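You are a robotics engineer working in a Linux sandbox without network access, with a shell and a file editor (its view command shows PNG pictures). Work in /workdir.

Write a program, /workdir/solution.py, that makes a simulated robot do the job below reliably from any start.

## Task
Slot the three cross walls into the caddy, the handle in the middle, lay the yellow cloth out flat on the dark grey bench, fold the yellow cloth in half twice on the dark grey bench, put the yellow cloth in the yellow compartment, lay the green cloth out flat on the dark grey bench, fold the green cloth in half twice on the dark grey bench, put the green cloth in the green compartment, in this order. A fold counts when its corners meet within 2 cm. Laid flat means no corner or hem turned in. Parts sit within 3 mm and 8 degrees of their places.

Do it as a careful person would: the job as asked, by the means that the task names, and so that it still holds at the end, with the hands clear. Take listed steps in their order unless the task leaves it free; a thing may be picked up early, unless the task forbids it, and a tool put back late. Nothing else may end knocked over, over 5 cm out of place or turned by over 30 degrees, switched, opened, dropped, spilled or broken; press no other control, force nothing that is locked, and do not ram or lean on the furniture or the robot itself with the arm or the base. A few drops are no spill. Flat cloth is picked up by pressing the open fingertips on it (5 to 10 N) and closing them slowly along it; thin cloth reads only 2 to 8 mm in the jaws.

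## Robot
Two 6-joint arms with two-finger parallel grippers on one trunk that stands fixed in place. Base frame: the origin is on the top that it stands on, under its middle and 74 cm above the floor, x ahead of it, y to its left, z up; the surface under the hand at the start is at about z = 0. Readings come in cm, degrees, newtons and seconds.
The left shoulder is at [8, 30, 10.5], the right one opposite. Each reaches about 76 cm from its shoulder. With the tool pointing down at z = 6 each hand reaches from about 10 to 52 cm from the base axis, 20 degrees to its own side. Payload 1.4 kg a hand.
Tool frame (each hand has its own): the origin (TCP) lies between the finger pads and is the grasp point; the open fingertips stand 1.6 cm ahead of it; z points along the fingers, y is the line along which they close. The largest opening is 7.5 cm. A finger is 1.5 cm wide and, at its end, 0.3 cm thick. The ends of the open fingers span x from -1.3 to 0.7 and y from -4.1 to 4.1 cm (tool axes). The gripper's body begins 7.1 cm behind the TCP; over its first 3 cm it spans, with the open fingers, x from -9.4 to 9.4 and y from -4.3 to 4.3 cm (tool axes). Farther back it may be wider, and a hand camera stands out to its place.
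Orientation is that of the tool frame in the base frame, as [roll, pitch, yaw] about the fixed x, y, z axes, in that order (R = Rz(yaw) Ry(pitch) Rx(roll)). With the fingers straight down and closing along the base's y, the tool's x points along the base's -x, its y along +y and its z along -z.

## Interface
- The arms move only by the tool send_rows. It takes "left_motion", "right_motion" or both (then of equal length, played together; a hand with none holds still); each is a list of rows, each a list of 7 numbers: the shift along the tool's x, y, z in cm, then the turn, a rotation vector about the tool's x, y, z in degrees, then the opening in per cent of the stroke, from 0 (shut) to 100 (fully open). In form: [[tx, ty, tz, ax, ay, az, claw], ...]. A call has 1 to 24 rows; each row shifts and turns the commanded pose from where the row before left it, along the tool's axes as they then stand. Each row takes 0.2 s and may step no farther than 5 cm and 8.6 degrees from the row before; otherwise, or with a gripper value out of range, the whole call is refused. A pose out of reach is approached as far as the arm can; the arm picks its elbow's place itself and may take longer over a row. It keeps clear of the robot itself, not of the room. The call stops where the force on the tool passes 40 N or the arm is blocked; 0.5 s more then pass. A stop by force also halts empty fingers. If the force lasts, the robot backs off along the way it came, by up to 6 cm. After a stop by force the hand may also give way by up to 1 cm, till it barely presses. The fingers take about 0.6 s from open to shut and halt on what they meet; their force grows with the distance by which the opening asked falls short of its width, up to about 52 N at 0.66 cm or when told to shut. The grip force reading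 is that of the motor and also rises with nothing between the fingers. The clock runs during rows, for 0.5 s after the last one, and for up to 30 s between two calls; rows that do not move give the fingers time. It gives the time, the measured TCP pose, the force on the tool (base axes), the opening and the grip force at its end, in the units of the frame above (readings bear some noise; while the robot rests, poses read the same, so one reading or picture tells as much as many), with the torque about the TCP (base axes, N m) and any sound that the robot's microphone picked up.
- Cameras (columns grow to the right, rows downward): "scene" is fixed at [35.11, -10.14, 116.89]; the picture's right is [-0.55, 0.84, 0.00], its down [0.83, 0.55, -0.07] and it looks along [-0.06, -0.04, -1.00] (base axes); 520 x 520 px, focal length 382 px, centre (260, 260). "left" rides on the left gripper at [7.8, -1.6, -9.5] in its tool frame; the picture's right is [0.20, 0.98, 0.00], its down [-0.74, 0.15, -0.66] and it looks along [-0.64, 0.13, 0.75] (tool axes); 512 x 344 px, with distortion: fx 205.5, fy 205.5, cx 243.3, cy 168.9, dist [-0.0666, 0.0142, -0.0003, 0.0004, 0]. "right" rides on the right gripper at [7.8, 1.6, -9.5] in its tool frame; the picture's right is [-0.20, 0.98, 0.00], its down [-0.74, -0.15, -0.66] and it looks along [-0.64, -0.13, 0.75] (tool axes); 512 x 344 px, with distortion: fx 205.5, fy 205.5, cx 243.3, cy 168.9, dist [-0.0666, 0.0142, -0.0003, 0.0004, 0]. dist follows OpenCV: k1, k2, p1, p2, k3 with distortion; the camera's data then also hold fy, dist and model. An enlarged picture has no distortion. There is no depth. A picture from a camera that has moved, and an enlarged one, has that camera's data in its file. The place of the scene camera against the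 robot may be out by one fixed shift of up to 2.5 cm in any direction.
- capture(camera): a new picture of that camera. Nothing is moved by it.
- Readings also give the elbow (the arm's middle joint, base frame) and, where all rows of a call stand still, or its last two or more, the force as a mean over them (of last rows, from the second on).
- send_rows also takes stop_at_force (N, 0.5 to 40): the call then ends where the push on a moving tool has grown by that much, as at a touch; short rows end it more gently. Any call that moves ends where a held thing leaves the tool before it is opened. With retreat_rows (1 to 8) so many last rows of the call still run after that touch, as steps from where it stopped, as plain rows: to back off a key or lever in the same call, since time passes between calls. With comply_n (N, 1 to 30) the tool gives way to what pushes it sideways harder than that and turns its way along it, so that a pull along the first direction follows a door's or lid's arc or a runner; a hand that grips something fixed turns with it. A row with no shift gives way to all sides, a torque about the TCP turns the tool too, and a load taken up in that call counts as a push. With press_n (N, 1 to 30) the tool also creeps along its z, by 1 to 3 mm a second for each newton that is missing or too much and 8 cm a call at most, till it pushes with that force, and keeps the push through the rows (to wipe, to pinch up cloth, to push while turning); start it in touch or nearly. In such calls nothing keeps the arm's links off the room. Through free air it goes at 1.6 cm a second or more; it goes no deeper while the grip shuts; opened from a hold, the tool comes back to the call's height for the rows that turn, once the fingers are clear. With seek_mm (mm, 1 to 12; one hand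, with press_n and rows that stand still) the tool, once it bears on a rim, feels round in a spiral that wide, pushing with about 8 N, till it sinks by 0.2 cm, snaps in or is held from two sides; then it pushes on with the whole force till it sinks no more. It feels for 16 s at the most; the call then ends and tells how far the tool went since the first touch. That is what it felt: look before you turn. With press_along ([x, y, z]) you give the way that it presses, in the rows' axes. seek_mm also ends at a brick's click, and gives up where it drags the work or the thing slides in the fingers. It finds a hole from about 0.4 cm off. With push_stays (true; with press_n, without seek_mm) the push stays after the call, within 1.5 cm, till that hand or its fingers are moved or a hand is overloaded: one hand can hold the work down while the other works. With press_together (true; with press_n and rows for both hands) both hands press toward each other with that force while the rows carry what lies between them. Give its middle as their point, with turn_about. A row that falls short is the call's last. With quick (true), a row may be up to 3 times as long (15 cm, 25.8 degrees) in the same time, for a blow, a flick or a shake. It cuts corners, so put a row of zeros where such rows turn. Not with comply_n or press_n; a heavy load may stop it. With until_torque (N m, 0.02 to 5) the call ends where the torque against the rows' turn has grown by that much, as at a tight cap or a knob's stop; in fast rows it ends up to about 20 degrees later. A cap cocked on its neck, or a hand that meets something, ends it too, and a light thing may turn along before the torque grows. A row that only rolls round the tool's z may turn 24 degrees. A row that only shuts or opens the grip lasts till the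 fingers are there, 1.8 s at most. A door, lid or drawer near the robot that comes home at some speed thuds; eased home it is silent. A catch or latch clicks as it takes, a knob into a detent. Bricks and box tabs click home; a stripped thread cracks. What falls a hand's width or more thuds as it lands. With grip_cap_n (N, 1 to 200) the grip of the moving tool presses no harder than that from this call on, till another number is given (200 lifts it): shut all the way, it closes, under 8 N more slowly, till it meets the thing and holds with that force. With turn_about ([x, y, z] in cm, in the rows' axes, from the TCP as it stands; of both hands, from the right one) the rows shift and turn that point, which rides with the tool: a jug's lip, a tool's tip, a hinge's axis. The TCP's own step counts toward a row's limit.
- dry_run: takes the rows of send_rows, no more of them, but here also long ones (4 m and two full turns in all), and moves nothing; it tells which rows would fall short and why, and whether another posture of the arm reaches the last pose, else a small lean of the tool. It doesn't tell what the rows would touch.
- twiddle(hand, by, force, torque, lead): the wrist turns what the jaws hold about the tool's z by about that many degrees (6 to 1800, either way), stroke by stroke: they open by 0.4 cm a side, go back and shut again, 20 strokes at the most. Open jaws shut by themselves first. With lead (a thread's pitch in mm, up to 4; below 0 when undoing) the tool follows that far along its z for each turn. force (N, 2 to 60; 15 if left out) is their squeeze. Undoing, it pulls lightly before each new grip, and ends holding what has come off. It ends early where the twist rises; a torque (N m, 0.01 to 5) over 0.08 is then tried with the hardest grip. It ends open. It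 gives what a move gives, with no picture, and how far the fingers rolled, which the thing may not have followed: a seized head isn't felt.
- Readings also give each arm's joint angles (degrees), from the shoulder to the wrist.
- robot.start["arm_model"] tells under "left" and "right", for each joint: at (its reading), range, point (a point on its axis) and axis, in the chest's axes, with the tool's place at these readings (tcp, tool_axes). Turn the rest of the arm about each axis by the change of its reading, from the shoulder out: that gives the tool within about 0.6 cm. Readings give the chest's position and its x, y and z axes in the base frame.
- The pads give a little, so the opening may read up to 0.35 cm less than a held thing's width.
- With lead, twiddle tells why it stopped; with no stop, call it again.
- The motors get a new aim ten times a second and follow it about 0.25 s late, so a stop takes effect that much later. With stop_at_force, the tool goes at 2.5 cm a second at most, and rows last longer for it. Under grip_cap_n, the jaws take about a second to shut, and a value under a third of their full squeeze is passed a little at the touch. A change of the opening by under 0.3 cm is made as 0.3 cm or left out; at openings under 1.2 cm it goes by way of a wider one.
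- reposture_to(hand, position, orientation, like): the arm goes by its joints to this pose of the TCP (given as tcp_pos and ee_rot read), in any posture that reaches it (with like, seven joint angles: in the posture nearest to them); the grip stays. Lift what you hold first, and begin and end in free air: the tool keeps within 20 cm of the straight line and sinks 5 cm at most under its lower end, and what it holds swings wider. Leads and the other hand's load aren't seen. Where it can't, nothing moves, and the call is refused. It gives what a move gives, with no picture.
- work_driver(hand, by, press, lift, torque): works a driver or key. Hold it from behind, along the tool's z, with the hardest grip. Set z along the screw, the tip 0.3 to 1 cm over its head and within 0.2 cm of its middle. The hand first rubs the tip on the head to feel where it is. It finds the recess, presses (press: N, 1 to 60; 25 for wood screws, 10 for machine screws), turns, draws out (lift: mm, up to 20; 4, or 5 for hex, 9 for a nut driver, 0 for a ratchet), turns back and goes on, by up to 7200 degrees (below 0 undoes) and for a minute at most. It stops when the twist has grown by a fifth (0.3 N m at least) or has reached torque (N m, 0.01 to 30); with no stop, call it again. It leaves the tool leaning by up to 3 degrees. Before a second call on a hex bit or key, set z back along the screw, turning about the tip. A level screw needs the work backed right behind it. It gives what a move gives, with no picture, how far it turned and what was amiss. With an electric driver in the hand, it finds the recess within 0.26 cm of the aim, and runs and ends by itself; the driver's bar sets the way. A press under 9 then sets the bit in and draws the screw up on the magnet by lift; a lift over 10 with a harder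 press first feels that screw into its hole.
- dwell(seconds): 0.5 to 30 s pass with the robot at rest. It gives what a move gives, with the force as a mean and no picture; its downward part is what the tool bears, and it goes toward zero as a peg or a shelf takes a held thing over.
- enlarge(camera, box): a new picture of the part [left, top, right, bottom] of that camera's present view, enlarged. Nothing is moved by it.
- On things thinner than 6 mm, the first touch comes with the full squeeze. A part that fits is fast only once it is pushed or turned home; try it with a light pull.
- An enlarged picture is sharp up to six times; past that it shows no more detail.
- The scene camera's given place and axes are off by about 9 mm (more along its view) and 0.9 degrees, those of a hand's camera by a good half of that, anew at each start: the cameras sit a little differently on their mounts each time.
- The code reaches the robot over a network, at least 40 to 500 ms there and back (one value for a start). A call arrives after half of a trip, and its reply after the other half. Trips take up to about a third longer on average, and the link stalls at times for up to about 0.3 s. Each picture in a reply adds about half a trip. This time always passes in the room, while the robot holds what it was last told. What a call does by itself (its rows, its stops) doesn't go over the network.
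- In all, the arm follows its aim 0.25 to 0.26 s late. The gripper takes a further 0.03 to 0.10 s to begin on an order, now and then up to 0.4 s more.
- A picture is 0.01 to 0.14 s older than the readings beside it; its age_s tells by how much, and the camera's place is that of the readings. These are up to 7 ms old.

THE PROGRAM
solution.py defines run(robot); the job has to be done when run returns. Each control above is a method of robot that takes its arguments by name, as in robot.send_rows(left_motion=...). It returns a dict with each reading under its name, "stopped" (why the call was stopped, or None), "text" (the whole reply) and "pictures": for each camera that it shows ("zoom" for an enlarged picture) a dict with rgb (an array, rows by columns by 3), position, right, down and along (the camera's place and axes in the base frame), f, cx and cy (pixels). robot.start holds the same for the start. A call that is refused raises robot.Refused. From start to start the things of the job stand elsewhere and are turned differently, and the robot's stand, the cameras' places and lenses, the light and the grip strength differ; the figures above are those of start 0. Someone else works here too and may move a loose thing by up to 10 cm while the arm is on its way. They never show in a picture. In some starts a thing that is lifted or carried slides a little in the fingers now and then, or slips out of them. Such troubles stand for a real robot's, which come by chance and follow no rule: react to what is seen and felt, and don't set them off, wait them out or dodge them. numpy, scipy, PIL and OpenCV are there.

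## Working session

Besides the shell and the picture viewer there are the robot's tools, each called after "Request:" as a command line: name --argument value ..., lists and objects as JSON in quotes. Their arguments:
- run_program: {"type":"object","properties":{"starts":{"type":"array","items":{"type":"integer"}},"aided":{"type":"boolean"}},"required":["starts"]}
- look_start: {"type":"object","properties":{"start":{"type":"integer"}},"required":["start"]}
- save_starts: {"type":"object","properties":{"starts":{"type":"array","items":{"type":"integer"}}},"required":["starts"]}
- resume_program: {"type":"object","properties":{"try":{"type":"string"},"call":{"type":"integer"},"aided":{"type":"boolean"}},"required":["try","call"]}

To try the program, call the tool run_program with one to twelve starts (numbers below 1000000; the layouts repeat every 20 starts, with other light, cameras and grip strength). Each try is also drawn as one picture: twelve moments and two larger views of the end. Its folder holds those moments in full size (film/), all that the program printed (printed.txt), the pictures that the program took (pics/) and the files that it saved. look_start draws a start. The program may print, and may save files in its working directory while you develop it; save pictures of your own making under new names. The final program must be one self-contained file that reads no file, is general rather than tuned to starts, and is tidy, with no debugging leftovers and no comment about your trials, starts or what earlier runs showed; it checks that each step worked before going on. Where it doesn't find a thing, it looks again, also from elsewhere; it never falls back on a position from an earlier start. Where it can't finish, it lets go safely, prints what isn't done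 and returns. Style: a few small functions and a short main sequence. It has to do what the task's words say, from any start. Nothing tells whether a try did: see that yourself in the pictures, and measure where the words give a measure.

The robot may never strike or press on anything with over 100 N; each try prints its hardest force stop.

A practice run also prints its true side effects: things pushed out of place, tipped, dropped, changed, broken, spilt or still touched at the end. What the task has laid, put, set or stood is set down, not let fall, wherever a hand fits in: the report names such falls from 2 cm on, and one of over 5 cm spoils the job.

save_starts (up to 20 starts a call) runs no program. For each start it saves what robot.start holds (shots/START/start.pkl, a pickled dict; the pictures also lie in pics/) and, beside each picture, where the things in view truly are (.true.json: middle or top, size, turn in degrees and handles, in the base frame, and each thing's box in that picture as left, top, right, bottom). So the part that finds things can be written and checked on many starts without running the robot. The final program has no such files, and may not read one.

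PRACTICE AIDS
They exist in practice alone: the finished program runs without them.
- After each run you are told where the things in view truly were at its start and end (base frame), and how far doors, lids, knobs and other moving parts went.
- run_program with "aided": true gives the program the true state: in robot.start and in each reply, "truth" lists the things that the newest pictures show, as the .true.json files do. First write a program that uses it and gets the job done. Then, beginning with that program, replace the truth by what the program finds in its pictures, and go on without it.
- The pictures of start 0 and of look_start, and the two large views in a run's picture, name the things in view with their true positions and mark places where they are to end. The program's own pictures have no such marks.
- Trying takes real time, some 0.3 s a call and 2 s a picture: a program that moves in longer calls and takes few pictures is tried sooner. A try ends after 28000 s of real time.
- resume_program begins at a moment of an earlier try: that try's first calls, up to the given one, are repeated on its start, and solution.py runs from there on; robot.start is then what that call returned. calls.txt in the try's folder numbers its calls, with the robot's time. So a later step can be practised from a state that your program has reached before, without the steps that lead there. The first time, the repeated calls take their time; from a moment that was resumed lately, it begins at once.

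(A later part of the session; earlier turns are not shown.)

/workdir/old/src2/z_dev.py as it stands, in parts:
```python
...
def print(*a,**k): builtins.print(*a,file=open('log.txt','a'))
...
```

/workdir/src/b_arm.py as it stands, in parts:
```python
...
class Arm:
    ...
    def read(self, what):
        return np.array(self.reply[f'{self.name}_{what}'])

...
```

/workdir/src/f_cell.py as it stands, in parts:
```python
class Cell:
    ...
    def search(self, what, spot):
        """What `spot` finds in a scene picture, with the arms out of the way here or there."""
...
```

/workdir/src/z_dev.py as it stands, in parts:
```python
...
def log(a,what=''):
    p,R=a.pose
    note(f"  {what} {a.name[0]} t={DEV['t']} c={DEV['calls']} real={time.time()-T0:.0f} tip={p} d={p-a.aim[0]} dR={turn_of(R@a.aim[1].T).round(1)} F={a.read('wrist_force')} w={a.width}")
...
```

```bash
cd /workdir; cat src/z_dev.py | sed -n 1,119p; grep -h "TRIAL 1" runs/087_*/log.txt | cut -c1-220 | head -60
```

```text
import sys, time, pickle, builtins, traceback
np.set_printoptions(precision=2, suppress=True, linewidth=200)
T0=time.time(); DEV={'n':0,'truth':{},'t':0,'calls':0}
def note(*a): builtins.print(*a,file=open('log.txt','a'))
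def A(*v): return np.array(v,float)
class Spy:
    def __init__(s,robot): s.r=robot; s.start=robot.start; s.Refused=robot.Refused; s.see(robot.start)
    def see(s,r):
        if r.get('truth') is not None and r.get('pictures'):
            DEV['truth']=r['truth']
            for t in r['truth']:
                if t['name'] in ('cloth caddy','wall rest'):
                    now=np.r_[t['centre'][:2],t['yaw']]; old=DEV.setdefault(t['name'],now)
                    if dist(now,old)>.45 or abs(wrap(now[2]-old[2]))>1.5: note('   SHIFT',t['name'],old,now,'call',DEV['calls']); DEV[t['name']]=now
        DEV['t']=r.get('t',DEV['t'])
    def __getattr__(s,k):
        def f(**kw):
            DEV['calls']+=1
            r=getattr(s.r,k)(**kw); s.see(r)
            if r.get('stopped'): note('   STOP',DEV['calls'],str(r['stopped'])[:150])
            if 'out of reach' in r.get('text',''): note('   TEXT',DEV['calls'],[l[:500] for l in r['text'].split('\n') if 'reach' in l])
            return r
        return f
def log(a,what=''):
    p,R=a.pose
    note(f"  {what} {a.name[0]} t={DEV['t']} c={DEV['calls']} real={time.time()-T0:.0f} tip={p} d={p-a.aim[0]} dR={turn_of(R@a.aim[1].T).round(1)} F={a.read('wrist_force')} w={a.width}")
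def things(name): return [t for t in DEV['truth'] if t['name']==name]
def true_wall(cell,goal):
    W=things('end wall')+things('handle wall'); C=things('cloth caddy')
    if not W or not C: return None
    w=min(W,key=lambda t:dist(t['centre'],goal.origin)); c=C[0]; R=turn(wrap(c['yaw']-90,180)*UP)
    d=(A(*w['centre'])-at(c['centre']))@R; d[0]=wrap(d[0],PITCH); d[2]-=.5+w['size'][2]/2
    return f"{d} yaw {wrap(w['yaw']-c['yaw'],180):.0f} tilt {w['tilt']} z {w['foot_top_z']} caddy {c['centre'][:2]} {c['yaw']}"
def keep_image(im,tag=''):
    DEV['n']+=1; cv2.imwrite(f"k{DEV['n']:03d}_{DEV['calls']}{tag}.jpg",np.ascontiguousarray(im[...,::-1]))
def keep(v,bodies,others=()):
    im=v.rgb.copy()
    for b in bodies:
        for u in outline(v,b,list(others),.4)[1]:
            x,y=u.round().astype(int); im[y,x]=(255,0,255)
    keep_image(im)
def safe(f,*a,**k):
    try: return f(*a,**k)
    except Trouble as e: note('   TROUBLE',e)
def true_cloth(cell,colour,patch=None):
    T=things(colour+' cloth'); C=things('cloth caddy') or [DEV.get('cad')]
    if not T: return 'unseen'
    c=DEV['cad']=C[0]; t=T[0]
    P=np.array([carried((A(*p),np.eye(3)),(at(c['centre']),turn(wrap(c['yaw']-90,180)*UP)),cell.caddy.pose)[0] for p in t['own_corners']])
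    D=sorted(np.linalg.norm(a-b) for a,b in itertools.combinations(P,2))
    s=f"TRUE open {t['lies_open']} top {t['top_z']} d {A(*D).round(1)} corners {' '.join(str(p.round(1)) for p in P)}"
    if patch is not None and D[0]>20: s+=f" err {A(*[min(dist(p,q) for p in P) for q in patch.corners]).round(1)}"
    return s
PAR={}
def keep_patch(v,patch,marks=None):
    DEV['view']=v; g=ground_grid(patch.origin-22,patch.origin+22,.11)[::-1,::-1]; im=v.sample(g)
    if marks is None and patch.size.max()<18: cv2.imwrite(f"p{DEV['n']+1:03d}.png",v.sample(patch.origin+ground_grid((-10,-10),(10,10),.07,.5)@patch.axes.T)[...,::-1])
    for c in patch.corners if marks is None else marks: cv2.circle(im,tuple(int(x) for x in ((g[0,0]-c)[1::-1]/.11)),3,(255,0,255),1)
    keep_image(im,'c' if marks is None else 'n')
class _P(pickle.Pickler):
    def persistent_id(s,o):
        if isinstance(o,type) and globals().get(o.__name__) is o: return o.__name__
        if isinstance(o,Spy): return 'ROBOT'
def _new(c): return c.__new__(c)
class _P2(_P):
    def reducer_override(s,o):
        if not isinstance(o,type) and globals().get(type(o).__name__) is type(o): return (object.__new__,(type(o),),o.__dict__)
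        return NotImplemented
def mark(cell,name,**extra):
    note(f"## {name} call {DEV['calls']+DEV.get('base',0)} t={DEV['t']}")
    with open(f'cp_{name}.pkl','wb') as f: _P2(f).dump((cell,extra,DEV['calls']+DEV.get('base',0),DEV.get('cad')))
def restore(robot,run,name):
    spy=Spy(robot)
    class U(pickle.Unpickler):
        def persistent_load(s,k): return spy if k=='ROBOT' else globals()[k]
    import glob
    cell,extra,DEV['base'],DEV['cad']=U(open(f'/workdir/runs/{run}/cp_{name}.pkl','rb')).load()
    for a in cell.arms: a.__dict__.setdefault('push',0.)
    DEV["cell"]=cell; return cell,extra
def true_corners(cell,colour):
    T=things(colour+' cloth'); C=things('cloth caddy') or [DEV.get('cad')]
    if not T: return None
    c=DEV['cad']=C[0]
    return np.array([carried((A(*p),np.eye(3)),(at(c['centre']),turn(wrap(c['yaw']-90,180)*UP)),cell.caddy.pose)[0] for p in T[0]['own_corners']])
def zoom(arm,tag):
    p=arm.pose[0]; keep_image(look(arm,np.array([p+A(x,y,z) for x in (-7,7) for y in (-4,4) for z in (-3,3)])).rgb,tag)
def tr(tag,arms=(),close=False):
    import json
    frame=DEV['F']
    cell=DEV['cell']; colour=DEV['colour']
    for a in arms:
        if close and len(arms)>1: zoom(a,tag[:2]+a.name[0])
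        else: keep_image(look(a).rgb,tag[:2]+a.name[0])
    if not things(colour+' cloth') or (not arms and tag in ('ironed',)): cell.overhead()
    P=true_corners(cell,colour)
    if P is None: return note('  ',tag,'unseen')
    T=turn(frame[1]*UP); P=(P-at(frame[0]))@T
    D=sorted(np.linalg.norm(a-b) for a,b in itertools.combinations(P,2))
    note(f"   {tag:8s} w {A(*[a.width for a in cell.arms])} d {A(*D).round(1)} P {' '.join(str(p.round(1)) for p in P)}")
    d=dict(tag=tag,stage=DEV.get('stage'),colour=colour,par=dict(PAR),n=DEV['n'],P=P,tips=[(a.pose[0]-at(frame[0]))@T for a in cell.arms],w=[a.width for a in cell.arms],top=things(colour+' cloth')[0]['top_z'])
    open('rec.jsonl','a').write(json.dumps(d,default=lambda o:np.round(o,2).tolist())+'\n')
def resume(robot,runs):
    import glob,re
    t=robot.start['t']; c=[]
    for r in runs:
        for f in glob.glob(f'/workdir/runs/{r}_start*/log.txt'):
            for m in re.finditer(r'^## (\S+) call (\d+) t=(\S+)',open(f).read(),re.M): c.append((abs(float(m[3])-t),f.split('/')[-2],m[1]))
    _,run,name=min(c); note('resumed',run,name,t,_)
    cell,extra=restore(robot,run,name); DEV['colour']='green' if 'green' in name else 'yellow'
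    return cell,extra,run,name
CHOICES={}
def stage(cell,colour,name,**extra):
    DEV['colour'],DEV['stage'],DEV['cap']=colour,name,200; PAR.clear()
    PAR.update({k:v[DEV['rng'].integers(len(v))] for k,v in CHOICES.get(name,{}).items()}); note('PAR',name,PAR)
    mark(cell,colour+'_'+name,**extra)
main=run
def run(robot):
    DEV['rng']=np.random.default_rng(int(robot.start['pictures']['scene']['rgb'].astype(int).sum()))
    main(Spy(robot))
TRIAL 1 (4.5, 0, 14) False | [0.1  0.23 4.95] yaw 0 tilt 0 z [5.4, 9.0] caddy [31.0, 5.5] 89.0 | [0.1  0.23 4.95] yaw 0 tilt 0 z [5.4, 9.0] caddy [31.0, 5.5] 89.0
TRIAL 1 (3, 0.5, 14) False | [-0.07 -0.12  4.35] yaw 0 tilt 1 z [4.8, 8.5] caddy [30.8, 6.2] 87.0 | [-0.07 -0.12  4.35] yaw 0 tilt 1 z [4.8, 8.5] caddy [30.8, 6.2] 87.0
TRIAL 1 (3, 0, 14) False | [-0.18 -0.15  4.55] yaw 0 tilt 1 z [5.0, 8.6] caddy [30.2, 5.9] 84.0 | [0.09 0.41 2.15] yaw 1 tilt 2 z [2.2, 6.5] caddy [30.0, 5.8] 83.0
TRIAL 1 (4.5, 0, 14) False | [0.02 0.19 4.65] yaw 0 tilt 0 z [5.1, 8.7] caddy [30.0, 5.8] 83.0 | [0.02 0.19 4.65] yaw 0 tilt 0 z [5.1, 8.7] caddy [30.0, 5.8] 83.0
TRIAL 1 (3, 0, 14) False | [-0.09  0.13  4.65] yaw 0 tilt 0 z [5.1, 8.7] caddy [29.9, 6.1] 81.0 | [0.07 0.69 2.15] yaw 1 tilt 1 z [2.5, 6.3] caddy [29.7, 6.1] 80.0
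TRIAL 1 (3, 0.5, 14) True | [-0.03  0.06  4.75] yaw 0 tilt 0 z [5.2, 8.8] caddy [29.7, 6.1] 80.0 | [-0.01  0.8   1.85] yaw 0 tilt 0 z [2.4, 5.9] caddy [29.2, 5.9] 79.0
TRIAL 1 (3, 0.5, 14) False | [-0.2   0.    4.45] yaw -1 tilt 0 z [4.9, 8.4] caddy [30.9, 5.6] 90.0 | [-0.2   0.    4.45] yaw -1 tilt 0 z [4.9, 8.4] caddy [30.9, 5.6] 90.0
TRIAL 1 (3, 0, 14) False | [-0.18  0.07  4.45] yaw 0 tilt 0 z [4.9, 8.5] caddy [30.4, 5.1] 87.0 | [0.1  0.62 2.05] yaw 2 tilt 5 z [1.8, 6.8] caddy [30.0, 5.2] 86.0
TRIAL 1 (4.5, 0, 14) False | [-0.07  0.21  4.55] yaw 0 tilt 1 z [4.8, 8.7] caddy [30.0, 5.1] 86.0 | [-0.01 -0.16  1.65] yaw 0 tilt 6 z [1.2, 6.7] caddy [29.8, 5.6] 85.0
TRIAL 1 (3, 0, 14) False | [-0.32 -0.09  4.75] yaw 0 tilt 0 z [5.2, 8.8] caddy [29.8, 5.6] 85.0 | [-0.04  0.36  1.95] yaw 0 tilt 6 z [1.4, 7.0] caddy [29.8, 5.8] 84.0
TRIAL 1 (3, 0.5, 14) True | [-0.11  0.15  4.95] yaw 0 tilt 0 z [5.4, 9.0] caddy [29.8, 5.8] 84.0 | [0.02 1.   1.85] yaw 1 tilt 1 z [2.2, 5.9] caddy [29.1, 5.7] 83.0
TRIAL 1 (4.5, 0, 14) False | [-0.07  0.08  4.55] yaw 0 tilt 0 z [5.0, 8.6] caddy [29.1, 5.7] 83.0 | [0.01 0.75 1.85] yaw 1 tilt 3 z [1.9, 6.4] caddy [28.9, 5.9] 81.0
TRIAL 1 (3, 0, 14) False | [ 0.   -0.07  4.65] yaw 0 tilt 0 z [5.1, 8.7] caddy [26.0, 5.7] 89.0 | [0.1  0.46 1.85] yaw 1 tilt 4 z [1.6, 6.6] caddy [26.0, 5.8] 88.0
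TRIAL 1 (3, 0.5, 14) False | [0.01 0.06 4.65] yaw 0 tilt 0 z [5.1, 8.7] caddy [26.0, 5.8] 88.0 | [0.01 0.06 4.65] yaw 0 tilt 0 z [5.1, 8.7] caddy [26.0, 5.8] 88.0
TRIAL 1 (4.5, 0, 14) True | [0.01 0.06 4.75] yaw 0 tilt 0 z [5.2, 8.8] caddy [25.9, 6.0] 88.0 | [ 0.05 -0.41  1.15] yaw 0 tilt 3 z [1.1, 5.7] caddy [25.9, 6.5] 87.0
TRIAL 1 (4.5, 0, 14) False | [-0.07 -0.02  4.35] yaw 0 tilt 0 z [4.8, 8.4] caddy [25.9, 6.5] 87.0 | [0.05 0.24 1.95] yaw 1 tilt 3 z [2.0, 6.4] caddy [26.0, 6.9] 85.0
TRIAL 1 (3, 0.5, 14) False | [-0.12 -0.07  4.45] yaw 0 tilt 0 z [4.9, 8.5] caddy [26.0, 6.9] 85.0 | [-0.12 -0.07  4.45] yaw 0 tilt 0 z [4.9, 8.5] caddy [26.0, 6.9] 85.0
TRIAL 1 (3, 0, 14) True | [-0.14 -0.2   4.45] yaw -1 tilt 1 z [4.9, 8.5] caddy [25.9, 7.0] 86.0 | [-0.03  0.04  1.05] yaw 0 tilt 0 z [1.5, 5.0] caddy [25.9, 7.0] 85.0
TRIAL 1 (3, 0, 14) False | [-0.3  -0.2   4.65] yaw -1 tilt 0 z [5.1, 8.6] caddy [31.0, 5.5] 90.0 | [-0.    0.43  1.95] yaw 1 tilt 5 z [1.7, 6.8] caddy [30.8, 5.5] 89.0
TRIAL 1 (3, 0.5, 14) False | [ 0.01 -0.17  4.25] yaw -1 tilt 1 z [4.6, 8.4] caddy [30.8, 5.5] 89.0 | [ 0.01 -0.17  4.25] yaw -1 tilt 1 z [4.6, 8.4] caddy [30.8, 5.5] 89.0
TRIAL 1 (4.5, 0, 14) False | [-0.19  0.27  4.45] yaw 0 tilt 0 z [4.9, 8.5] caddy [30.1, 5.0] 87.0 | [-0.19  0.27  4.45] yaw 0 tilt 0 z [4.9, 8.5] caddy [30.1, 5.0] 87.0
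TRIAL 1 (4.5, 0, 14) False | [-0.05  0.01  4.55] yaw -1 tilt 0 z [5.0, 8.6] caddy [29.7, 5.6] 86.0 | [-0.05  0.01  4.55] yaw -1 tilt 0 z [5.0, 8.6] caddy [29.7, 5.6] 86.0
TRIAL 1 (3, 0.5, 14) False | [-0.04 -2.17  4.55] yaw -1 tilt 1 z [5.0, 8.6] caddy [29.1, 6.1] 85.0 | [-0.04 -2.17  4.55] yaw -1 tilt 1 z [5.0, 8.6] caddy [29.1, 6.1] 85.0
TRIAL 1 (3, 0, 14) False | [-0.15  0.45  4.35] yaw 0 tilt 0 z [4.8, 8.4] caddy [29.1, 6.1] 84.0 | [0.06 0.37 2.25] yaw 0 tilt 3 z [2.2, 6.9] caddy [28.8, 6.4] 84.0
TRIAL 1 (3, 0, 14) True | [-0.1  -0.07  4.35] yaw 0 tilt 1 z [4.8, 8.5] caddy [26.0, 5.6] 89.0 | [ 0.01 -0.17  0.95] yaw 0 tilt 1 z [1.2, 5.2] caddy [26.0, 5.7] 89.0
TRIAL 1 (3, 0.5, 14) False | [-0.2  -0.08  4.55] yaw -1 tilt 0 z [5.0, 8.6] caddy [26.0, 5.7] 89.0 | [-0.2  -0.08  4.55] yaw -1 tilt 0 z [5.0, 8.6] caddy [26.0, 5.7] 89.0
TRIAL 1 (4.5, 0, 14) False | [0.01 0.06 4.65] yaw 0 tilt 0 z [5.1, 8.7] caddy [25.9, 5.6] 88.0 | [0.1  0.62 1.85] yaw 1 tilt 3 z [1.9, 6.3] caddy [25.8, 5.8] 86.0
TRIAL 1 (3, 0.5, 14) False | [0.13 0.22 4.75] yaw 0 tilt 0 z [5.2, 8.8] caddy [25.8, 5.8] 86.0 | [0.13 0.22 4.75] yaw 0 tilt 0 z [5.2, 8.8] caddy [25.8, 5.8] 86.0
TRIAL 1 (3, 0, 14) True | [-0.03 -0.29  4.15] yaw -1 tilt 1 z [4.6, 8.3] caddy [25.6, 5.8] 86.0 | [-0.03  0.04  0.95] yaw 1 tilt 0 z [1.4, 5.0] caddy [25.6, 5.8] 85.0
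TRIAL 1 (4.5, 0, 14) True | [-0.22 -0.08  4.45] yaw 0 tilt 1 z [4.9, 8.6] caddy [25.6, 5.8] 85.0 | [-0.02 -0.06  1.15] yaw 0 tilt 1 z [1.5, 5.2] caddy [25.7, 5.8] 85.0
TRIAL 1 (3, 0, 14) False | [-0.29 -0.28  4.05] yaw 0 tilt 1 z [4.4, 8.2] caddy [26.0, 5.6] 89.0 | [0.   0.03 1.65] yaw 0 tilt 3 z [1.6, 6.2] caddy [25.9, 5.6] 89.0
TRIAL 1 (4.5, 0, 14) False | [ 0.01 -0.27  4.75] yaw -1 tilt 1 z [5.1, 8.8] caddy [25.9, 5.6] 89.0 | [0.11 0.29 1.95] yaw 1 tilt 4 z [1.8, 6.6] caddy [25.8, 5.7] 87.0
TRIAL 1 (3, 0.5, 14) False | [-0.07 -0.02  4.85] yaw 0 tilt 0 z [5.3, 8.9] caddy [25.8, 5.7] 87.0 | [-0.07 -0.02  4.85] yaw 0 tilt 0 z [5.3, 8.9] caddy [25.8, 5.7] 87.0
TRIAL 1 (4.5, 0, 14) False | [ 0.14 -0.21  4.85] yaw -1 tilt 0 z [5.2, 8.9] caddy [25.6, 5.8] 87.0 | [-0.04 -0.19  1.75] yaw 0 tilt 4 z [1.6, 6.5] caddy [25.6, 6.0] 86.0
TRIAL 1 (3, 0.5, 14) False | [ 0.05 -0.09  4.65] yaw 0 tilt 0 z [5.1, 8.7] caddy [25.5, 6.0] 86.0 | [ 0.05 -0.09  4.65] yaw 0 tilt 0 z [5.1, 8.7] caddy [25.5, 6.0] 86.0
TRIAL 1 (3, 0, 14) True | [-0.04 -0.19  4.45] yaw -1 tilt 0 z [4.9, 8.5] caddy [25.6, 6.0] 86.0 | [-0.03 -0.29  0.85] yaw 0 tilt 0 z [1.3, 4.9] caddy [25.6, 6.0] 86.0
TRIAL 1 (3, 0, 14) False | [0.4  0.7  5.55] yaw 0 tilt 2 z [5.8, 9.8] caddy [26.0, 5.5] 90.0 | [0.   0.2  1.85] yaw 0 tilt 2 z [2.0, 6.2] caddy [25.9, 5.6] 90.0
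TRIAL 1 (4.5, 0, 14) False | [-0.3  -0.1   4.45] yaw -1 tilt 0 z [4.9, 8.5] caddy [25.9, 5.5] 90.0 | [0.1  0.36 2.15] yaw 1 tilt 5 z [1.9, 6.9] caddy [25.9, 5.8] 88.0
TRIAL 1 (3, 0.5, 14) False | [-0.1   0.35  4.85] yaw 0 tilt 0 z [5.3, 8.9] caddy [25.9, 5.8] 88.0 | [-0.1   0.35  4.85] yaw 0 tilt 0 z [5.3, 8.9] caddy [25.9, 5.8] 88.0
TRIAL 1 (3, 0.5, 14) False | [-0.09 -0.05  4.55] yaw 0 tilt 0 z [5.0, 8.6] caddy [25.9, 5.8] 88.0 | [-0.09 -0.05  4.55] yaw 0 tilt 0 z [5.0, 8.6] caddy [25.9, 5.8] 88.0
TRIAL 1 (3, 0, 14) True | [-0.1   0.35  4.75] yaw 1 tilt 0 z [5.2, 8.8] caddy [25.7, 5.6] 88.0 | [ 0.01 -0.27  1.25] yaw 0 tilt 2 z [1.4, 5.7] caddy [25.7, 5.7] 89.0
TRIAL 1 (3, 0.5, 14) False | [-0.1   0.2   5.05] yaw 0 tilt 1 z [5.4, 9.1] caddy [31.1, 5.7] 90.0 | [-0.1   0.2   5.05] yaw 0 tilt 1 z [5.4, 9.1] caddy [31.1, 5.7] 90.0
TRIAL 1 (3, 0, 14) True | [-0.2   0.12  4.45] yaw 0 tilt 0 z [4.9, 8.5] caddy [30.8, 5.6] 89.0 | [0.08 0.86 1.15] yaw 0 tilt 5 z [0.9, 6.0] caddy [30.5, 5.2] 88.0
TRIAL 1 (4.5, 0, 14) False | [-0.19 -0.05  4.65] yaw 0 tilt 0 z [5.1, 8.7] caddy [30.5, 5.2] 88.0 | [-0.19 -0.05  4.65] yaw 0 tilt 0 z [5.1, 8.7] caddy [30.5, 5.2] 88.0
TRIAL 1 (3, 0.5, 14) False | [-0.25 -0.01  4.75] yaw 0 tilt 1 z [5.0, 8.9] caddy [30.2, 5.5] 86.0 | [-0.25 -0.01  4.75] yaw 0 tilt 1 z [5.0, 8.9] caddy [30.2, 5.5] 86.0
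TRIAL 1 (3, 0, 14) False | [-0.21 -0.18  4.45] yaw 0 tilt 1 z [4.9, 8.4] caddy [29.8, 5.4] 85.0 | [-0.01  0.16  1.85] yaw 1 tilt 4 z [1.5, 6.6] caddy [29.6, 5.4] 84.0
TRIAL 1 (4.5, 0, 14) False | [0.1  0.08 4.85] yaw 1 tilt 0 z [5.3, 8.8] caddy [29.5, 5.4] 84.0 | [0.21 0.55 2.05] yaw 2 tilt 3 z [2.0, 6.6] caddy [29.4, 5.4] 82.0
```

```bash
cd /workdir; ls runs | tail -50 | tr '\n' ' '; ls runs/087_start305 | head -30; ls runs/087_start305/pics | wc -l; cat off.py
```

```text
083_start190 083_start191 083_start192 083_start193 083_start194 083_start195 084_start184 084_start185 084_start186 084_start187 084_start188 084_start189 084_start190 084_start191 084_start192 084_start193 084_start194 084_start195 085_start196 085_start197 085_start198 085_start199 085_start200 085_start201 085_start202 085_start203 085_start207 085_start212 085_start213 085_start214 086_start300 086_start301 086_start302 086_start303 086_start304 086_start305 086_start306 086_start307 086_start308 086_start309 086_start310 086_start311 087_start191 087_start197 087_start199 087_start203 087_start304 087_start305 087_start310 087_start311 calls.txt
film
film.png
k001_17.jpg
k002_24.jpg
k003_25.jpg
k004_28.jpg
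k005_29.jpg
k006_29.jpg
k007_30.jpg
k008_34.jpg
k009_35.jpg
k010_35.jpg
k011_39.jpg
k012_39.jpg
k013_41.jpg
k014_42.jpg
k015_42.jpg
k016_45.jpg
k017_52.jpg
k018_53.jpg
k019_56.jpg
k020_57.jpg
k021_57.jpg
k022_58.jpg
k023_62.jpg
k024_63.jpg
k025_63.jpg
k026_67.jpg
k027_71.jpg
176
import json, glob, numpy as np, cv2, sys
src=''.join(l for f in sorted(glob.glob('/workdir/src/[a-y]_*.py')) for l in open(f) if not l.rstrip().endswith('# dev'))
exec(src)
np.set_printoptions(precision=2, suppress=True, linewidth=200)
def pic(f):
    d=json.load(open(f[:-4]+'.json')); d['rgb']=cv2.imread(f)[...,::-1]; return d
def V(f): return View(pic(f))
def draw(v,bodies,others=()):
    im=v.rgb.copy()
    for b in bodies:
        for u in outline(v,b,list(others),.4)[1]:
            x,y=u.round().astype(int); im[y,x]=(255,0,255)
    return im
```

```bash
cd /workdir; cat > an30.py <<'E'
import re,glob,numpy as np
np.set_printoptions(precision=2,suppress=True,linewidth=200)
rows=[]
for f in sorted(glob.glob('runs/08[0-5]_*/log.txt')+glob.glob('runs/07[0-9]_*/log.txt')):
    L=open(f).read().split('\n'); slot=None
    for i,l in enumerate(L):
        m=re.match(r'== slot (\S+) .* lean (\S+)',l)
        if m: slot=int(m[1]); lean=m[2]; n=0
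        if 'align off' in l: al=l
        if l.startswith('  mouth'):
            n+=1
            g=lambda s,k:np.array(re.search(k+r'=\[([^\]]*)\]',s)[1].split(),float)
            nxt=[x for x in L[i+1:i+25] if re.match(r'  (half off|stuck|released|sunk)',x)]
            res='stuck' if any('stuck' in x for x in nxt[:2]) else 'ok'
            ho=[x for x in nxt[:1] if 'half off' in x or 'stuck' in x]
            if slot==1: print(f[5:17],lean,n,res,'| al',re.search(r'true (.*) z',al)[1] if 'yaw' in al else '','| m',g(l,' d'),g(l,'dR'),'| h',g(L[i+1],' d') if ' d=' in L[i+1] else '',g(L[i+1],'dR') if ' d=' in L[i+1] else '','|',re.search(r'true (.*) z',ho[0])[1] if ho and 'yaw' in ho[0] else '')
            rows.append((slot,res=='ok',n,*g(l,' d'),*g(l,'dR')))
R=np.array(rows)
for s in (-1,0,1):
    for ok in (1,0):
        S=R[(R[:,0]==s)&(R[:,1]==ok)]
        if len(S): print(s,ok,len(S),S[:,3:].mean(0),S[:,3:].std(0))
for n in range(1,6):
    S=R[(R[:,0]==1)&(R[:,2]==n)]; print(n,len(S),S[:,1].mean())
E
python3 an30.py | tail -90 | cut -c1-230
```

```text
080_start149 30 1 ok | al [-0.2   0.    4.55] yaw 0 tilt 0 | m [-0.08 -0.11  0.6 ] [ 0.5  0.1 -0. ] | h [0.01 0.05 0.22] [ 0.2 -0.   0.2] | [-0.    0.1   1.05] yaw 0 tilt 0
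080_start150 27 1 ok | al [-0.1   0.2   4.55] yaw 0 tilt 0 | m [ 0.02 -0.1  -0.29] [0.1 0.2 0. ] | h [-0.18  0.07 -0.26] [0.  0.6 0.3] | [-0.   -0.1   0.55] yaw 0 tilt 1
080_start151 45 1 ok | al [-0.   -0.1   4.15] yaw 0 tilt 0 | m [ 0.03 -0.1  -0.37] [-0.1  0.1  0.2] | h [-0.07 -0.04  0.05] [ 0.2 -0.  -0.1] | [ 0.   -0.1   1.05] yaw 0 tilt 0
080_start152 30 1 ok | al [-0.2   0.    4.55] yaw 0 tilt 0 | m [-0.18 -0.01  0.63] [ 0.4 -0.1  0. ] | h [-0.15  0.08  0.23] [ 0.3 -0.1  0.3] | [-0.1  -0.1   1.05] yaw 0 tilt 0
080_start153 45 1 ok | al [0.1  0.2  4.05] yaw 0 tilt 0 | m [ 0.04 -0.09  0.24] [ 0.1 -0.5  0.2] | h [-0.    0.07  0.22] [0.4 0.1 0.2] | [0.1  0.4  0.95] yaw 0 tilt 1
080_start163 39 1 stuck | al [0.1  0.   4.95] yaw 0 tilt 0 | m [-0.21 -0.11 -0.54] [-0.6  0.5  0.2] | h [0.41 0.84 1.95] [ 2.7 -1.6  0.7] | [0.7  0.9  3.05] yaw 1 tilt 4
080_start163 39 2 stuck | al [-0.    0.1   4.75] yaw 0 tilt 0 | m [ 0.13 -0.06  0.33] [ 0.2 -0.6 -0.1] | h [0.8  0.64 2.16] [ 2.5 -3.1  1. ] | [0.7  0.6  3.05] yaw 1 tilt 5
080_start163 39 3 stuck | al [-0.   -0.4   3.85] yaw 0 tilt 1 | m [ 0.31 -0.23 -0.36] [-0.  -0.2 -0.2] | h [0.52 0.44 0.98] [ 1.4 -2.4  0.9] | [ 0.3  -0.07  1.35] yaw 2 tilt 7
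080_start163 39 4 ok | al [0.2  0.26 5.55] yaw 0 tilt 2 | m [ 0.25 -0.17  1.5 ] [ 0.6 -0.9 -0.4] | h [ 0.15  0.02 -0.46] [-0.1 -0.2  0.1] | [-0.07 -0.55  0.55] yaw 0 tilt 3
081_start164 33 1 ok | al [-0.    0.2   4.95] yaw 0 tilt 1 | m [ 0.18 -0.14  0.1 ] [-0.   0.  -0.2] | h [-0.01  0.09  0.58] [0.4 0.1 0.2] | [-0.    0.    1.45] yaw 0 tilt 0
081_start165 27 1 stuck | al [-0.    0.    4.45] yaw 0 tilt 0 | m [ 0.13 -0.1  -0.42] [-0.4  0.5 -0.2] | h [0.22 0.2  1.33] [ 0.9 -1.   0.2] | [0.2  0.1  2.35] yaw 0 tilt 1
081_start165 27 2 ok | al [-0.1   0.    4.75] yaw 0 tilt 0 | m [ 0.12  0.06 -0.28] [-0.2 -0.3  0.3] | h [ 0.07  0.02 -0.33] [-0.2  0.2  0.2] | [ 0.   -0.1   0.25] yaw 0 tilt 0
081_start166 27 1 ok | al [0.1  0.   5.05] yaw 0 tilt 0 | m [ 0.04 -0.19  0.53] [ 0.2  0.2 -0.5] | h [-0.01  0.03 -0.1 ] [ 0. -0.  0.] | [0.   0.   0.75] yaw 0 tilt 0
081_start167 30 1 ok | al [-0.    0.2   4.85] yaw -1 tilt 0 | m [ 0.03 -0.22  0.5 ] [-0.  -0.3 -0.4] | h [-0.07  0.14  0.08] [ 0.2 -0.   0.3] | [0.   0.2  0.85] yaw 0 tilt 0
081_start168 27 1 ok | al [-0.    0.    4.55] yaw 0 tilt 0 | m [ 0.05  0.02 -0.25] [-0.3  0.1 -0. ] | h [-0.16  0.1  -0.18] [-0.1  0.4  0.2] | [-0.   -0.1   0.65] yaw 0 tilt 1
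081_start169 30 1 ok | al [-0.   -0.1   4.65] yaw 0 tilt 0 | m [ 0.11 -0.02 -0.31] [-0.1  0.   0.2] | h [0.02 0.09 0.05] [0.3 0.  0.2] | [-0.    0.1   0.85] yaw 0 tilt 1
081_start170 27 1 ok | al [-0.   -0.1   4.35] yaw 0 tilt 0 | m [-0.17  0.1  -0.37] [-0.3  0.4  0.2] | h [-0.21  0.23 -0.02] [0.2 0.5 0.3] | [-0.   -0.1   0.55] yaw 0 tilt 1
081_start171 45 1 ok | al [-0.2   0.3   4.65] yaw 0 tilt 0 | m [ 0.06 -0.06  0.25] [ 0.  -0.3  0.2] | h [-0.15  0.19  0.23] [0.2 0.2 0.4] | [0.   0.4  1.15] yaw 0 tilt 0
081_start172 30 1 ok | al [-0.    0.    4.25] yaw 0 tilt 1 | m [-0.07  0.15 -0.19] [-0.1  0.1  0.2] | h [-0.07  0.01  0.08] [-0.   0.1  0.2] | [-0.   -0.2   0.75] yaw 0 tilt 0
081_start173 45 1 ok | al [-0.1   0.1   4.55] yaw 0 tilt 0 | m [-0.05 -0.06  0.42] [-0.1  0.2 -0.1] | h [-0.06  0.06  0.36] [0.1 0.1 0.2] | [0.1  0.2  1.25] yaw 0 tilt 0
081_start174 30 1 ok | al [-0.1   0.    5.05] yaw 0 tilt 1 | m [ 0.07 -0.07  0.32] [-0.   0.1 -0.1] | h [-0.05  0.12 -0.22] [0.2 0.1 0.1] | [-0.1   0.    0.65] yaw 0 tilt 0
081_start175 45 1 ok | al [ 0.   -0.03  4.65] yaw 0 tilt 0 | m [ 0.04 -0.03  0.08] [ 0.2 -0.3  0. ] | h [-0.19  0.12  0.48] [ 0.3 -0.3  0. ] | [-0.   -0.23  1.45] yaw 0 tilt 1
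083_start184 33 1 ok | al [0.1  0.2  4.75] yaw 0 tilt 0 | m [ 0.01 -0.08  0.04] [-0.   0.1 -0.1] | h [-0.16  0.15  0.22] [ 0.5 -0.1  0.1] | [-0.    0.2   1.25] yaw 0 tilt 0
083_start185 27 1 ok | al [-0.2   0.    4.85] yaw 0 tilt 0 | m [ 0.15 -0.1  -0.29] [-0.4 -0.   0.1] | h [-0.07  0.06 -0.45] [-0.2  0.4  0. ] | [-0.    0.    0.35] yaw 0 tilt 1
083_start186 27 1 ok | al [-0.    0.3   4.75] yaw 0 tilt 0 | m [-0.01 -0.21 -0.52] [-0.8  0.1  0.3] | h [-0.05  0.21  0.24] [ 0.2 -0.1  0.3] | [-0.    0.4   0.85] yaw 0 tilt 1
083_start187 27 1 ok | al [-0.1   0.    4.25] yaw 0 tilt 0 | m [ 0.18 -0.1  -0.1 ] [ 0.1 -0.4  0. ] | h [-0.1  -0.1   0.06] [-0.   0.1  0.1] | [ 0.   -0.1   0.85] yaw 0 tilt 0
083_start188 27 1 stuck | al [-0.1   0.    4.65] yaw 0 tilt 0 | m [-0.28 -0.26  1.45] [ 0.3 -0.2 -0.3] | h [0.28 0.35 1.58] [ 1.7 -1.6  0.3] | [0.4  0.1  2.45] yaw 0 tilt 2
083_start188 27 2 stuck | al [-0.2  -0.2   3.95] yaw 0 tilt 1 | m [-0.1  -0.43  1.28] [ 0.1 -0.2 -0.3] | h [0.45 0.28 0.93] [ 1.  -2.1  0.9] | [0.2  0.3  1.95] yaw 1 tilt 4
083_start188 27 3 ok | al [-0.    0.2   4.95] yaw 0 tilt 1 | m [ 0.02 -0.02  0.55] [ 0.4 -0.3  0.2] | h [ 0.28 -0.1  -0.58] [-0.2 -0.6  0.2] | [ 0.   -0.1   0.35] yaw 0 tilt 1
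083_start189 30 1 ok | al [0.   0.03 4.85] yaw -1 tilt 0 | m [ 0.14 -0.03 -0.01] [ 0.  -0.3  0.2] | h [0.04 0.07 0.34] [ 0.2 -0.3  0.1] | [0.   0.03 1.25] yaw 0 tilt 0
083_start190 27 1 ok | al [-0.    0.2   4.45] yaw 0 tilt 0 | m [-0.22 -0.26  0.67] [ 0.1  0.2 -0. ] | h [-0.09  0.2  -0.31] [0.1 0.3 0.1] | [0.   0.2  0.45] yaw 0 tilt 1
083_start191 45 1 stuck | al [-0.    0.2   5.05] yaw 0 tilt 1 | m [-0.09  0.08  0.24] [ 0.   0.1 -0.1] | h [0.27 0.38 1.13] [ 0.8 -1.   0.1] | [0.4  0.1  2.45] yaw -1 tilt 1
083_start191 45 2 stuck | al [-0.2   0.1   4.25] yaw 0 tilt 1 | m [ 0.1  -0.    0.44] [ 0.4 -0.2 -0.1] | h [0.49 0.58 1.17] [ 1.9 -1.8  0.8] | [0.1  0.5  2.25] yaw 1 tilt 2
083_start191 45 3 stuck | al [-0.2  -0.1   4.85] yaw 0 tilt 0 | m [0.2  0.13 0.36] [ 0.3 -0.3  0.1] | h [0.58 0.75 1.12] [ 2.1 -1.9  1.2] | [0.2  0.5  2.15] yaw 1 tilt 2
083_start191 45 4 ok | al [-0.1   0.1   4.95] yaw -1 tilt 0 | m [0.16 0.13 0.54] [ 0.6 -0.2  0.2] | h [ 0.21  0.09 -0.6 ] [-0.1 -0.2  0.3] | [ 0.   -0.1   0.35] yaw -1 tilt 1
083_start191 45 5 ok | al [ 0.01 -0.27  4.35] yaw -1 tilt 1 | m [-0.03  0.04  0.18] [0.2 0.1 0.1] | h [-0.05 -0.01  0.02] [ 0.1 -0.2  0.3] | [ 0.01 -0.27  1.05] yaw -1 tilt 1
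083_start192 30 1 ok | al [-0.2  -0.1   4.25] yaw 0 tilt 1 | m [ 0.18 -0.19 -0.06] [-0.1 -0.  -0.1] | h [-0.   -0.   -0.04] [ 0.  -0.1  0. ] | [-0.1   0.    0.75] yaw 0 tilt 0
083_start193 45 1 ok | al [-0.   -0.3   4.55] yaw 0 tilt 0 | m [-0.1   0.03  0.07] [ 0.1 -0.3  0.3] | h [-0.18  0.1   0.26] [0.3 0.1 0.5] | [-0.   -0.2   1.25] yaw 0 tilt 1
083_start194 30 1 ok | al [-0.2   0.1   4.65] yaw 0 tilt 1 | m [-0.02 -0.13  0.44] [ 0.2 -0.1  0.5] | h [ 0.06  0.01 -0.13] [0.2 0.1 0. ] | [-0.1   0.    0.75] yaw 0 tilt 0
083_start195 45 1 ok | al [-0.2   0.2   4.75] yaw -1 tilt 0 | m [-0.04 -0.13  0.39] [-0.1 -0.1 -0.3] | h [-0.05  0.02  0.31] [ 0.3 -0.2  0.3] | [0.   0.1  1.25] yaw 0 tilt 0
084_start184 33 1 ok | al [ 0.1  -0.1   4.75] yaw 0 tilt 0 | m [ 0.14 -0.09  0.42] [ 0.2 -0.3 -0.2] | h [-0.08 -0.    0.08] [ 0.1 -0.2 -0. ] | [-0.    0.    1.05] yaw 0 tilt 0
084_start185 27 1 ok | al [-0.    0.1   4.95] yaw 0 tilt 0 | m [ 0.21 -0.19 -0.29] [-0.5 -0.2 -0.2] | h [-0.07  0.   -0.19] [-0.1  0.   0.1] | [0.   0.   0.75] yaw 0 tilt 0
084_start186 27 1 stuck | al [-0.   -0.1   4.35] yaw 0 tilt 0 | m [-0.05 -0.06 -0.4 ] [-0.5  0.5  0. ] | h [0.39 0.18 1.49] [ 0.9 -1.5  0.1] | [0.6  0.1  2.45] yaw 0 tilt 1
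084_start186 27 2 stuck | al [-0.    0.    4.85] yaw 0 tilt 0 | m [-0.06 -0.08  0.78] [ 0.6 -0.4  0.3] | h [0.58 0.46 0.84] [ 1.2 -2.   0.9] | [0.2  0.5  1.65] yaw 1 tilt 5
084_start186 27 3 ok | al [-0.   -0.3   4.45] yaw -1 tilt 1 | m [ 0.3  -0.33 -0.46] [-0.4  0.2 -0.2] | h [ 0.31  0.01 -0.5 ] [-0.1 -0.1 -0.3] | [ 0.   -0.07  0.25] yaw 0 tilt 1
084_start187 27 1 stuck | al [-0.    0.3   5.05] yaw 0 tilt 1 | m [-0.02  0.    0.09] [-0.2 -0.4  0.2] | h [0.34 0.17 1.39] [ 0.9 -1.5  0.3] | [0.4  0.1  2.45] yaw 0 tilt 2
084_start187 27 2 stuck | al [-0.2   0.1   4.25] yaw 0 tilt 0 | m [ 0.02 -0.02  0.43] [ 0.1 -0.4  0.1] | h [0.44 0.55 1.02] [ 1.  -2.   1.1] | [0.29 0.83 2.05] yaw 2 tilt 3
084_start187 27 3 ok | al [-0.1  -0.07  4.55] yaw 0 tilt 0 | m [ 0.21 -0.13  1.48] [ 0.5 -1.  -0.8] | h [ 0.29  0.08 -0.24] [ 0.1 -0.6  0.4] | [ 0.   -0.07  0.55] yaw 0 tilt 3
084_start188 27 1 ok | al [-0.1  -0.1   4.85] yaw 0 tilt 0 | m [-0.33 -0.31  1.18] [ 0.  -0.3 -0.1] | h [ 0.    0.1  -0.34] [0.2 0.2 0.1] | [0.   0.   0.45] yaw 0 tilt 3
084_start189 30 1 ok | al [-0.2  -0.1   4.95] yaw -1 tilt 0 | m [ 0.04 -0.01  0.38] [ 0.2 -0.3  0.2] | h [0.01 0.03 0.26] [ 0.1 -0.2  0.1] | [0.   0.   1.15] yaw 0 tilt 0
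084_start190 27 1 ok | al [-0.2   0.1   4.25] yaw 0 tilt 1 | m [0.06 0.14 0.11] [ 0.1 -0.2  0.2] | h [0.05 0.1  0.05] [0.1 0.1 0.1] | [-0.    0.1   0.95] yaw 0 tilt 0
084_start191 45 1 ok | al [0.1  0.2  5.15] yaw -1 tilt 1 | m [-0.07 -0.02  0.25] [ 0.1  0.2 -0.3] | h [-0.06  0.09  0.15] [ 0.3 -0.1  0. ] | [0.   0.1  1.25] yaw 0 tilt 0
084_start192 30 1 ok | al [-0.1   0.1   4.75] yaw 0 tilt 0 | m [ 0.18 -0.13 -0.21] [-0.3  0.2 -0.1] | h [-0.05  0.2   0.31] [0.1 0.2 0.2] | [-0.    0.2   1.15] yaw 0 tilt 0
084_start193 45 1 ok | al [-0.2  -0.4   4.35] yaw 0 tilt 1 | m [ 0.13 -0.11  0.4 ] [ 0.2 -0.  -0.4] | h [-0.17  0.07  0.08] [0.  0.1 0.2] | [-0.   -0.5   1.35] yaw 0 tilt 1
084_start193 45 2 ok | al [-0.   -0.3   4.55] yaw 0 tilt 1 | m [-0.08 -0.18 -0.  ] [-0.2  0.6  0.1] | h [ 0.01 -0.04  0.15] [ 0.  -0.   0.2] | [-0.   -0.2   0.95] yaw 0 tilt 1
084_start194 30 1 ok | al [-0.3   0.3   4.85] yaw 0 tilt 0 | m [-0.28  0.01  0.54] [0.3 0.1 0.1] | h [-0.11  0.1  -0.23] [ 0.  -0.   0.2] | [-0.1  -0.1   0.65] yaw 0 tilt 0
084_start195 45 1 ok | al [-0.1   0.1   4.75] yaw 0 tilt 0 | m [ 0.21 -0.15  0.42] [ 0.2 -0.5  0.1] | h [-0.05  0.02  0.21] [ 0.2 -0.2  0.2] | [-0.1   0.    1.15] yaw 0 tilt 0
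085_start196 42 1 ok | al [-0.1  -0.1   4.75] yaw 0 tilt 2 | m [ 0.2  -0.17 -0.  ] [-0.2 -0.3 -0.3] | h [-0.17  0.15  0.26] [0.2 0.2 0.3] | [-0.1   0.2   1.35] yaw 0 tilt 1
085_start197 39 1 stuck | al [-0.2   0.1   4.75] yaw 0 tilt 0 | m [-0.13 -0.03  0.7 ] [ 0.1 -0.2  0.3] | h [0.16 0.63 1.35] [ 1.9 -1.   0.4] | [0.2  0.2  2.25] yaw 0 tilt 2
085_start197 39 2 stuck | al [-0.    0.2   5.65] yaw 0 tilt 1 | m [-0.19 -0.13  0.38] [ 0.1  0.2 -0. ] | h [0.49 0.53 1.13] [ 1.4 -2.3  0.8] | [0.2  0.5  2.25] yaw 1 tilt 3
085_start197 39 3 stuck | al [0.4  0.1  5.05] yaw 0 tilt 1 | m [-0.03 -0.16  1.4 ] [ 0.4 -0.7 -0.2] | h [0.57 0.46 0.93] [ 1.5 -2.4  0.8] | [0.1  0.   1.85] yaw 1 tilt 4
085_start197 39 4 stuck | al [-0.1   0.    4.85] yaw 0 tilt 0 | m [-0.09 -0.13  1.12] [ 0.3 -0.5 -0.1] | h [0.34 0.41 0.98] [ 1.3 -1.8  1.2] | [-0.3   0.2   2.25] yaw 2 tilt 2
085_start197 39 5 ok | al [0.2  0.4  5.25] yaw 0 tilt 1 | m [ 0.03 -0.07  0.64] [ 0.1  0.  -0.1] | h [ 0.27  0.22 -0.35] [ 0.3 -0.6  0.5] | [-0.    0.5   0.55] yaw 0 tilt 3
085_start198 30 1 ok | al [-0.3   0.    4.65] yaw 0 tilt 0 | m [-0.11 -0.09  0.6 ] [ 0.3 -0.  -0.1] | h [0.11 0.12 0.23] [ 0.3 -0.   0. ] | [-0.1   0.2   1.05] yaw 0 tilt 1
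085_start199 30 1 stuck | al [-0.1  -0.2   4.45] yaw 0 tilt 0 | m [ 0.01 -0.14 -0.4 ] [-0.4  0.2  0.4] | h [0.26 0.15 1.34] [ 0.7 -1.1  0.2] | [0.3  0.1  2.35] yaw 0 tilt 1
085_start199 30 2 stuck | al [-0.1  -0.1   4.45] yaw 0 tilt 0 | m [-0.21 -0.15  1.26] [ 0.4 -0.3 -0. ] | h [0.43 0.31 0.96] [ 1.1 -1.4  0.8] | [0.1  0.   2.15] yaw 1 tilt 2
085_start199 30 3 stuck | al [ 0.1  -0.1   4.65] yaw 0 tilt 0 | m [ 0.26  0.05 -0.04] [ 0.2 -0.5  0.2] | h [0.62 0.57 0.97] [ 1.5 -1.8  1. ] | [0.4  0.44 1.95] yaw 2 tilt 3
085_start199 30 4 ok | al [-0.2   0.12  4.85] yaw 0 tilt 1 | m [0.13 0.11 0.66] [ 0.6 -0.1 -0.2] | h [ 0.41  0.05 -0.37] [-0.1 -0.6  0.1] | [ 0.01 -0.17  0.35] yaw -1 tilt 1
085_start200 45 1 ok | al [-0.1   0.2   4.25] yaw -1 tilt 0 | m [-0.04 -0.23  0.41] [-0.2  0.2 -0.3] | h [-0.12  0.22  0.23] [0.5 0.  0.3] | [0.   0.3  1.15] yaw 0 tilt 0
085_start201 45 1 ok | al [-0.1  -0.2   4.45] yaw -1 tilt 1 | m [0.03 0.11 0.05] [-0.2 -0.2 -0. ] | h [-0.05  0.19  0.29] [ 0.2 -0.3  0.2] | [-0.    0.2   1.35] yaw 0 tilt 0
085_start202 27 1 stuck | al [-0.3   0.1   4.35] yaw 0 tilt 0 | m [ 0.16 -0.38 -0.48] [-0.9  0.5 -0.1] | h [0.43 0.12 1.59] [ 1.1 -1.9  0.1] | [0.5  0.2  2.45] yaw 0 tilt 2
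085_start202 27 2 stuck | al [-0.1   0.    4.35] yaw 0 tilt 1 | m [ 0.14 -0.1   0.56] [ 0.1 -0.5  0. ] | h [0.61 0.34 1.31] [ 1.  -2.5  0.7] | [0.2  0.3  2.25] yaw 1 tilt 3
085_start202 27 3 ok | al [-0.3  -0.4   3.85] yaw 0 tilt 1 | m [ 0.4  -0.27  1.6 ] [ 0.4 -1.3 -0.6] | h [ 0.43 -0.06 -0.48] [-0.3 -0.4 -0. ] | [-0.1  -0.2   0.25] yaw 0 tilt 2
085_start203 39 1 stuck | al [ 0.1  -0.1   5.45] yaw 0 tilt 1 | m [-0.23 -0.15  1.11] [-0.   0.2 -0.3] | h [0.4  0.4  1.83] [ 1.2 -1.8  0.2] | [ 0.6  -0.5   3.05] yaw -1 tilt 4
085_start203 39 2 stuck | al [-0.1   0.    4.95] yaw 0 tilt 0 | m [ 0.16 -0.21  0.54] [ 0.2 -0.5 -0. ] | h [0.64 0.48 0.78] [ 1.2 -2.1  0.8] | [0.1  0.5  1.85] yaw 1 tilt 4
085_start203 39 3 ok | al [-0.3   0.    4.85] yaw -1 tilt 1 | m [ 0.12 -0.3   0.98] [ 0.2 -0.2 -0.3] | h [ 0.43  0.17 -0.02] [ 0.7 -1.   0.3] | [0.   0.4  0.55] yaw 0 tilt 3
085_start207 27 1 ok | al [0.1  0.2  4.45] yaw 0 tilt 0 | m [ 0.13 -0.01  0.23] [ 0.3 -0.2  0.1] | h [-0.    0.07  0.05] [0.2 0.  0.1] | [0.   0.1  0.85] yaw 0 tilt 1
085_start212 30 1 ok | al [-0.3  -0.2   4.25] yaw -1 tilt 1 | m [-0.13 -0.08  0.37] [0.1 0.3 0. ] | h [-0.   -0.03  0.25] [ 0.3 -0.1  0.1] | [-0.   -0.2   1.15] yaw 0 tilt 0
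085_start213 45 1 ok | al [ 0.   -0.1   4.65] yaw 0 tilt 0 | m [ 0.06  0.06 -0.  ] [ 0.4 -0.3  0. ] | h [-0.21  0.16  0.3 ] [0.1 0.3 0.4] | [ 0.   -0.2   1.35] yaw 0 tilt 0
085_start214 30 1 ok | al [-0.2  -0.2   4.85] yaw -1 tilt 0 | m [ 0.07 -0.02  0.17] [-0.3  0.3  0.1] | h [-0.01  0.11 -0.  ] [0.1 0.1 0. ] | [-0.    0.33  0.95] yaw 0 tilt 0
-1 1 118 [ 0.03 -0.01  0.16  0.21 -0.04 -0.02] [0.09 0.09 0.13 0.19 0.21 0.19]
0 1 120 [ 0.04 -0.08  0.1  -0.03 -0.09  0.01] [0.1  0.1  0.24 0.28 0.21 0.23]
0 0 15 [-0.16 -0.11  0.72  0.22 -0.1  -0.1 ] [0.08 0.12 0.36 0.19 0.22 0.32]
1 1 121 [ 0.03 -0.09  0.34  0.03 -0.11 -0.05] [0.15 0.13 0.52 0.29 0.31 0.24]
1 0 60 [ 0.02 -0.09  0.33 -0.01 -0.08 -0.03] [0.16 0.12 0.51 0.29 0.33 0.2 ]
1 118 0.7542372881355932
2 30 0.3333333333333333
3 21 0.6190476190476191
4 8 0.75
5 3 0.6666666666666666
```

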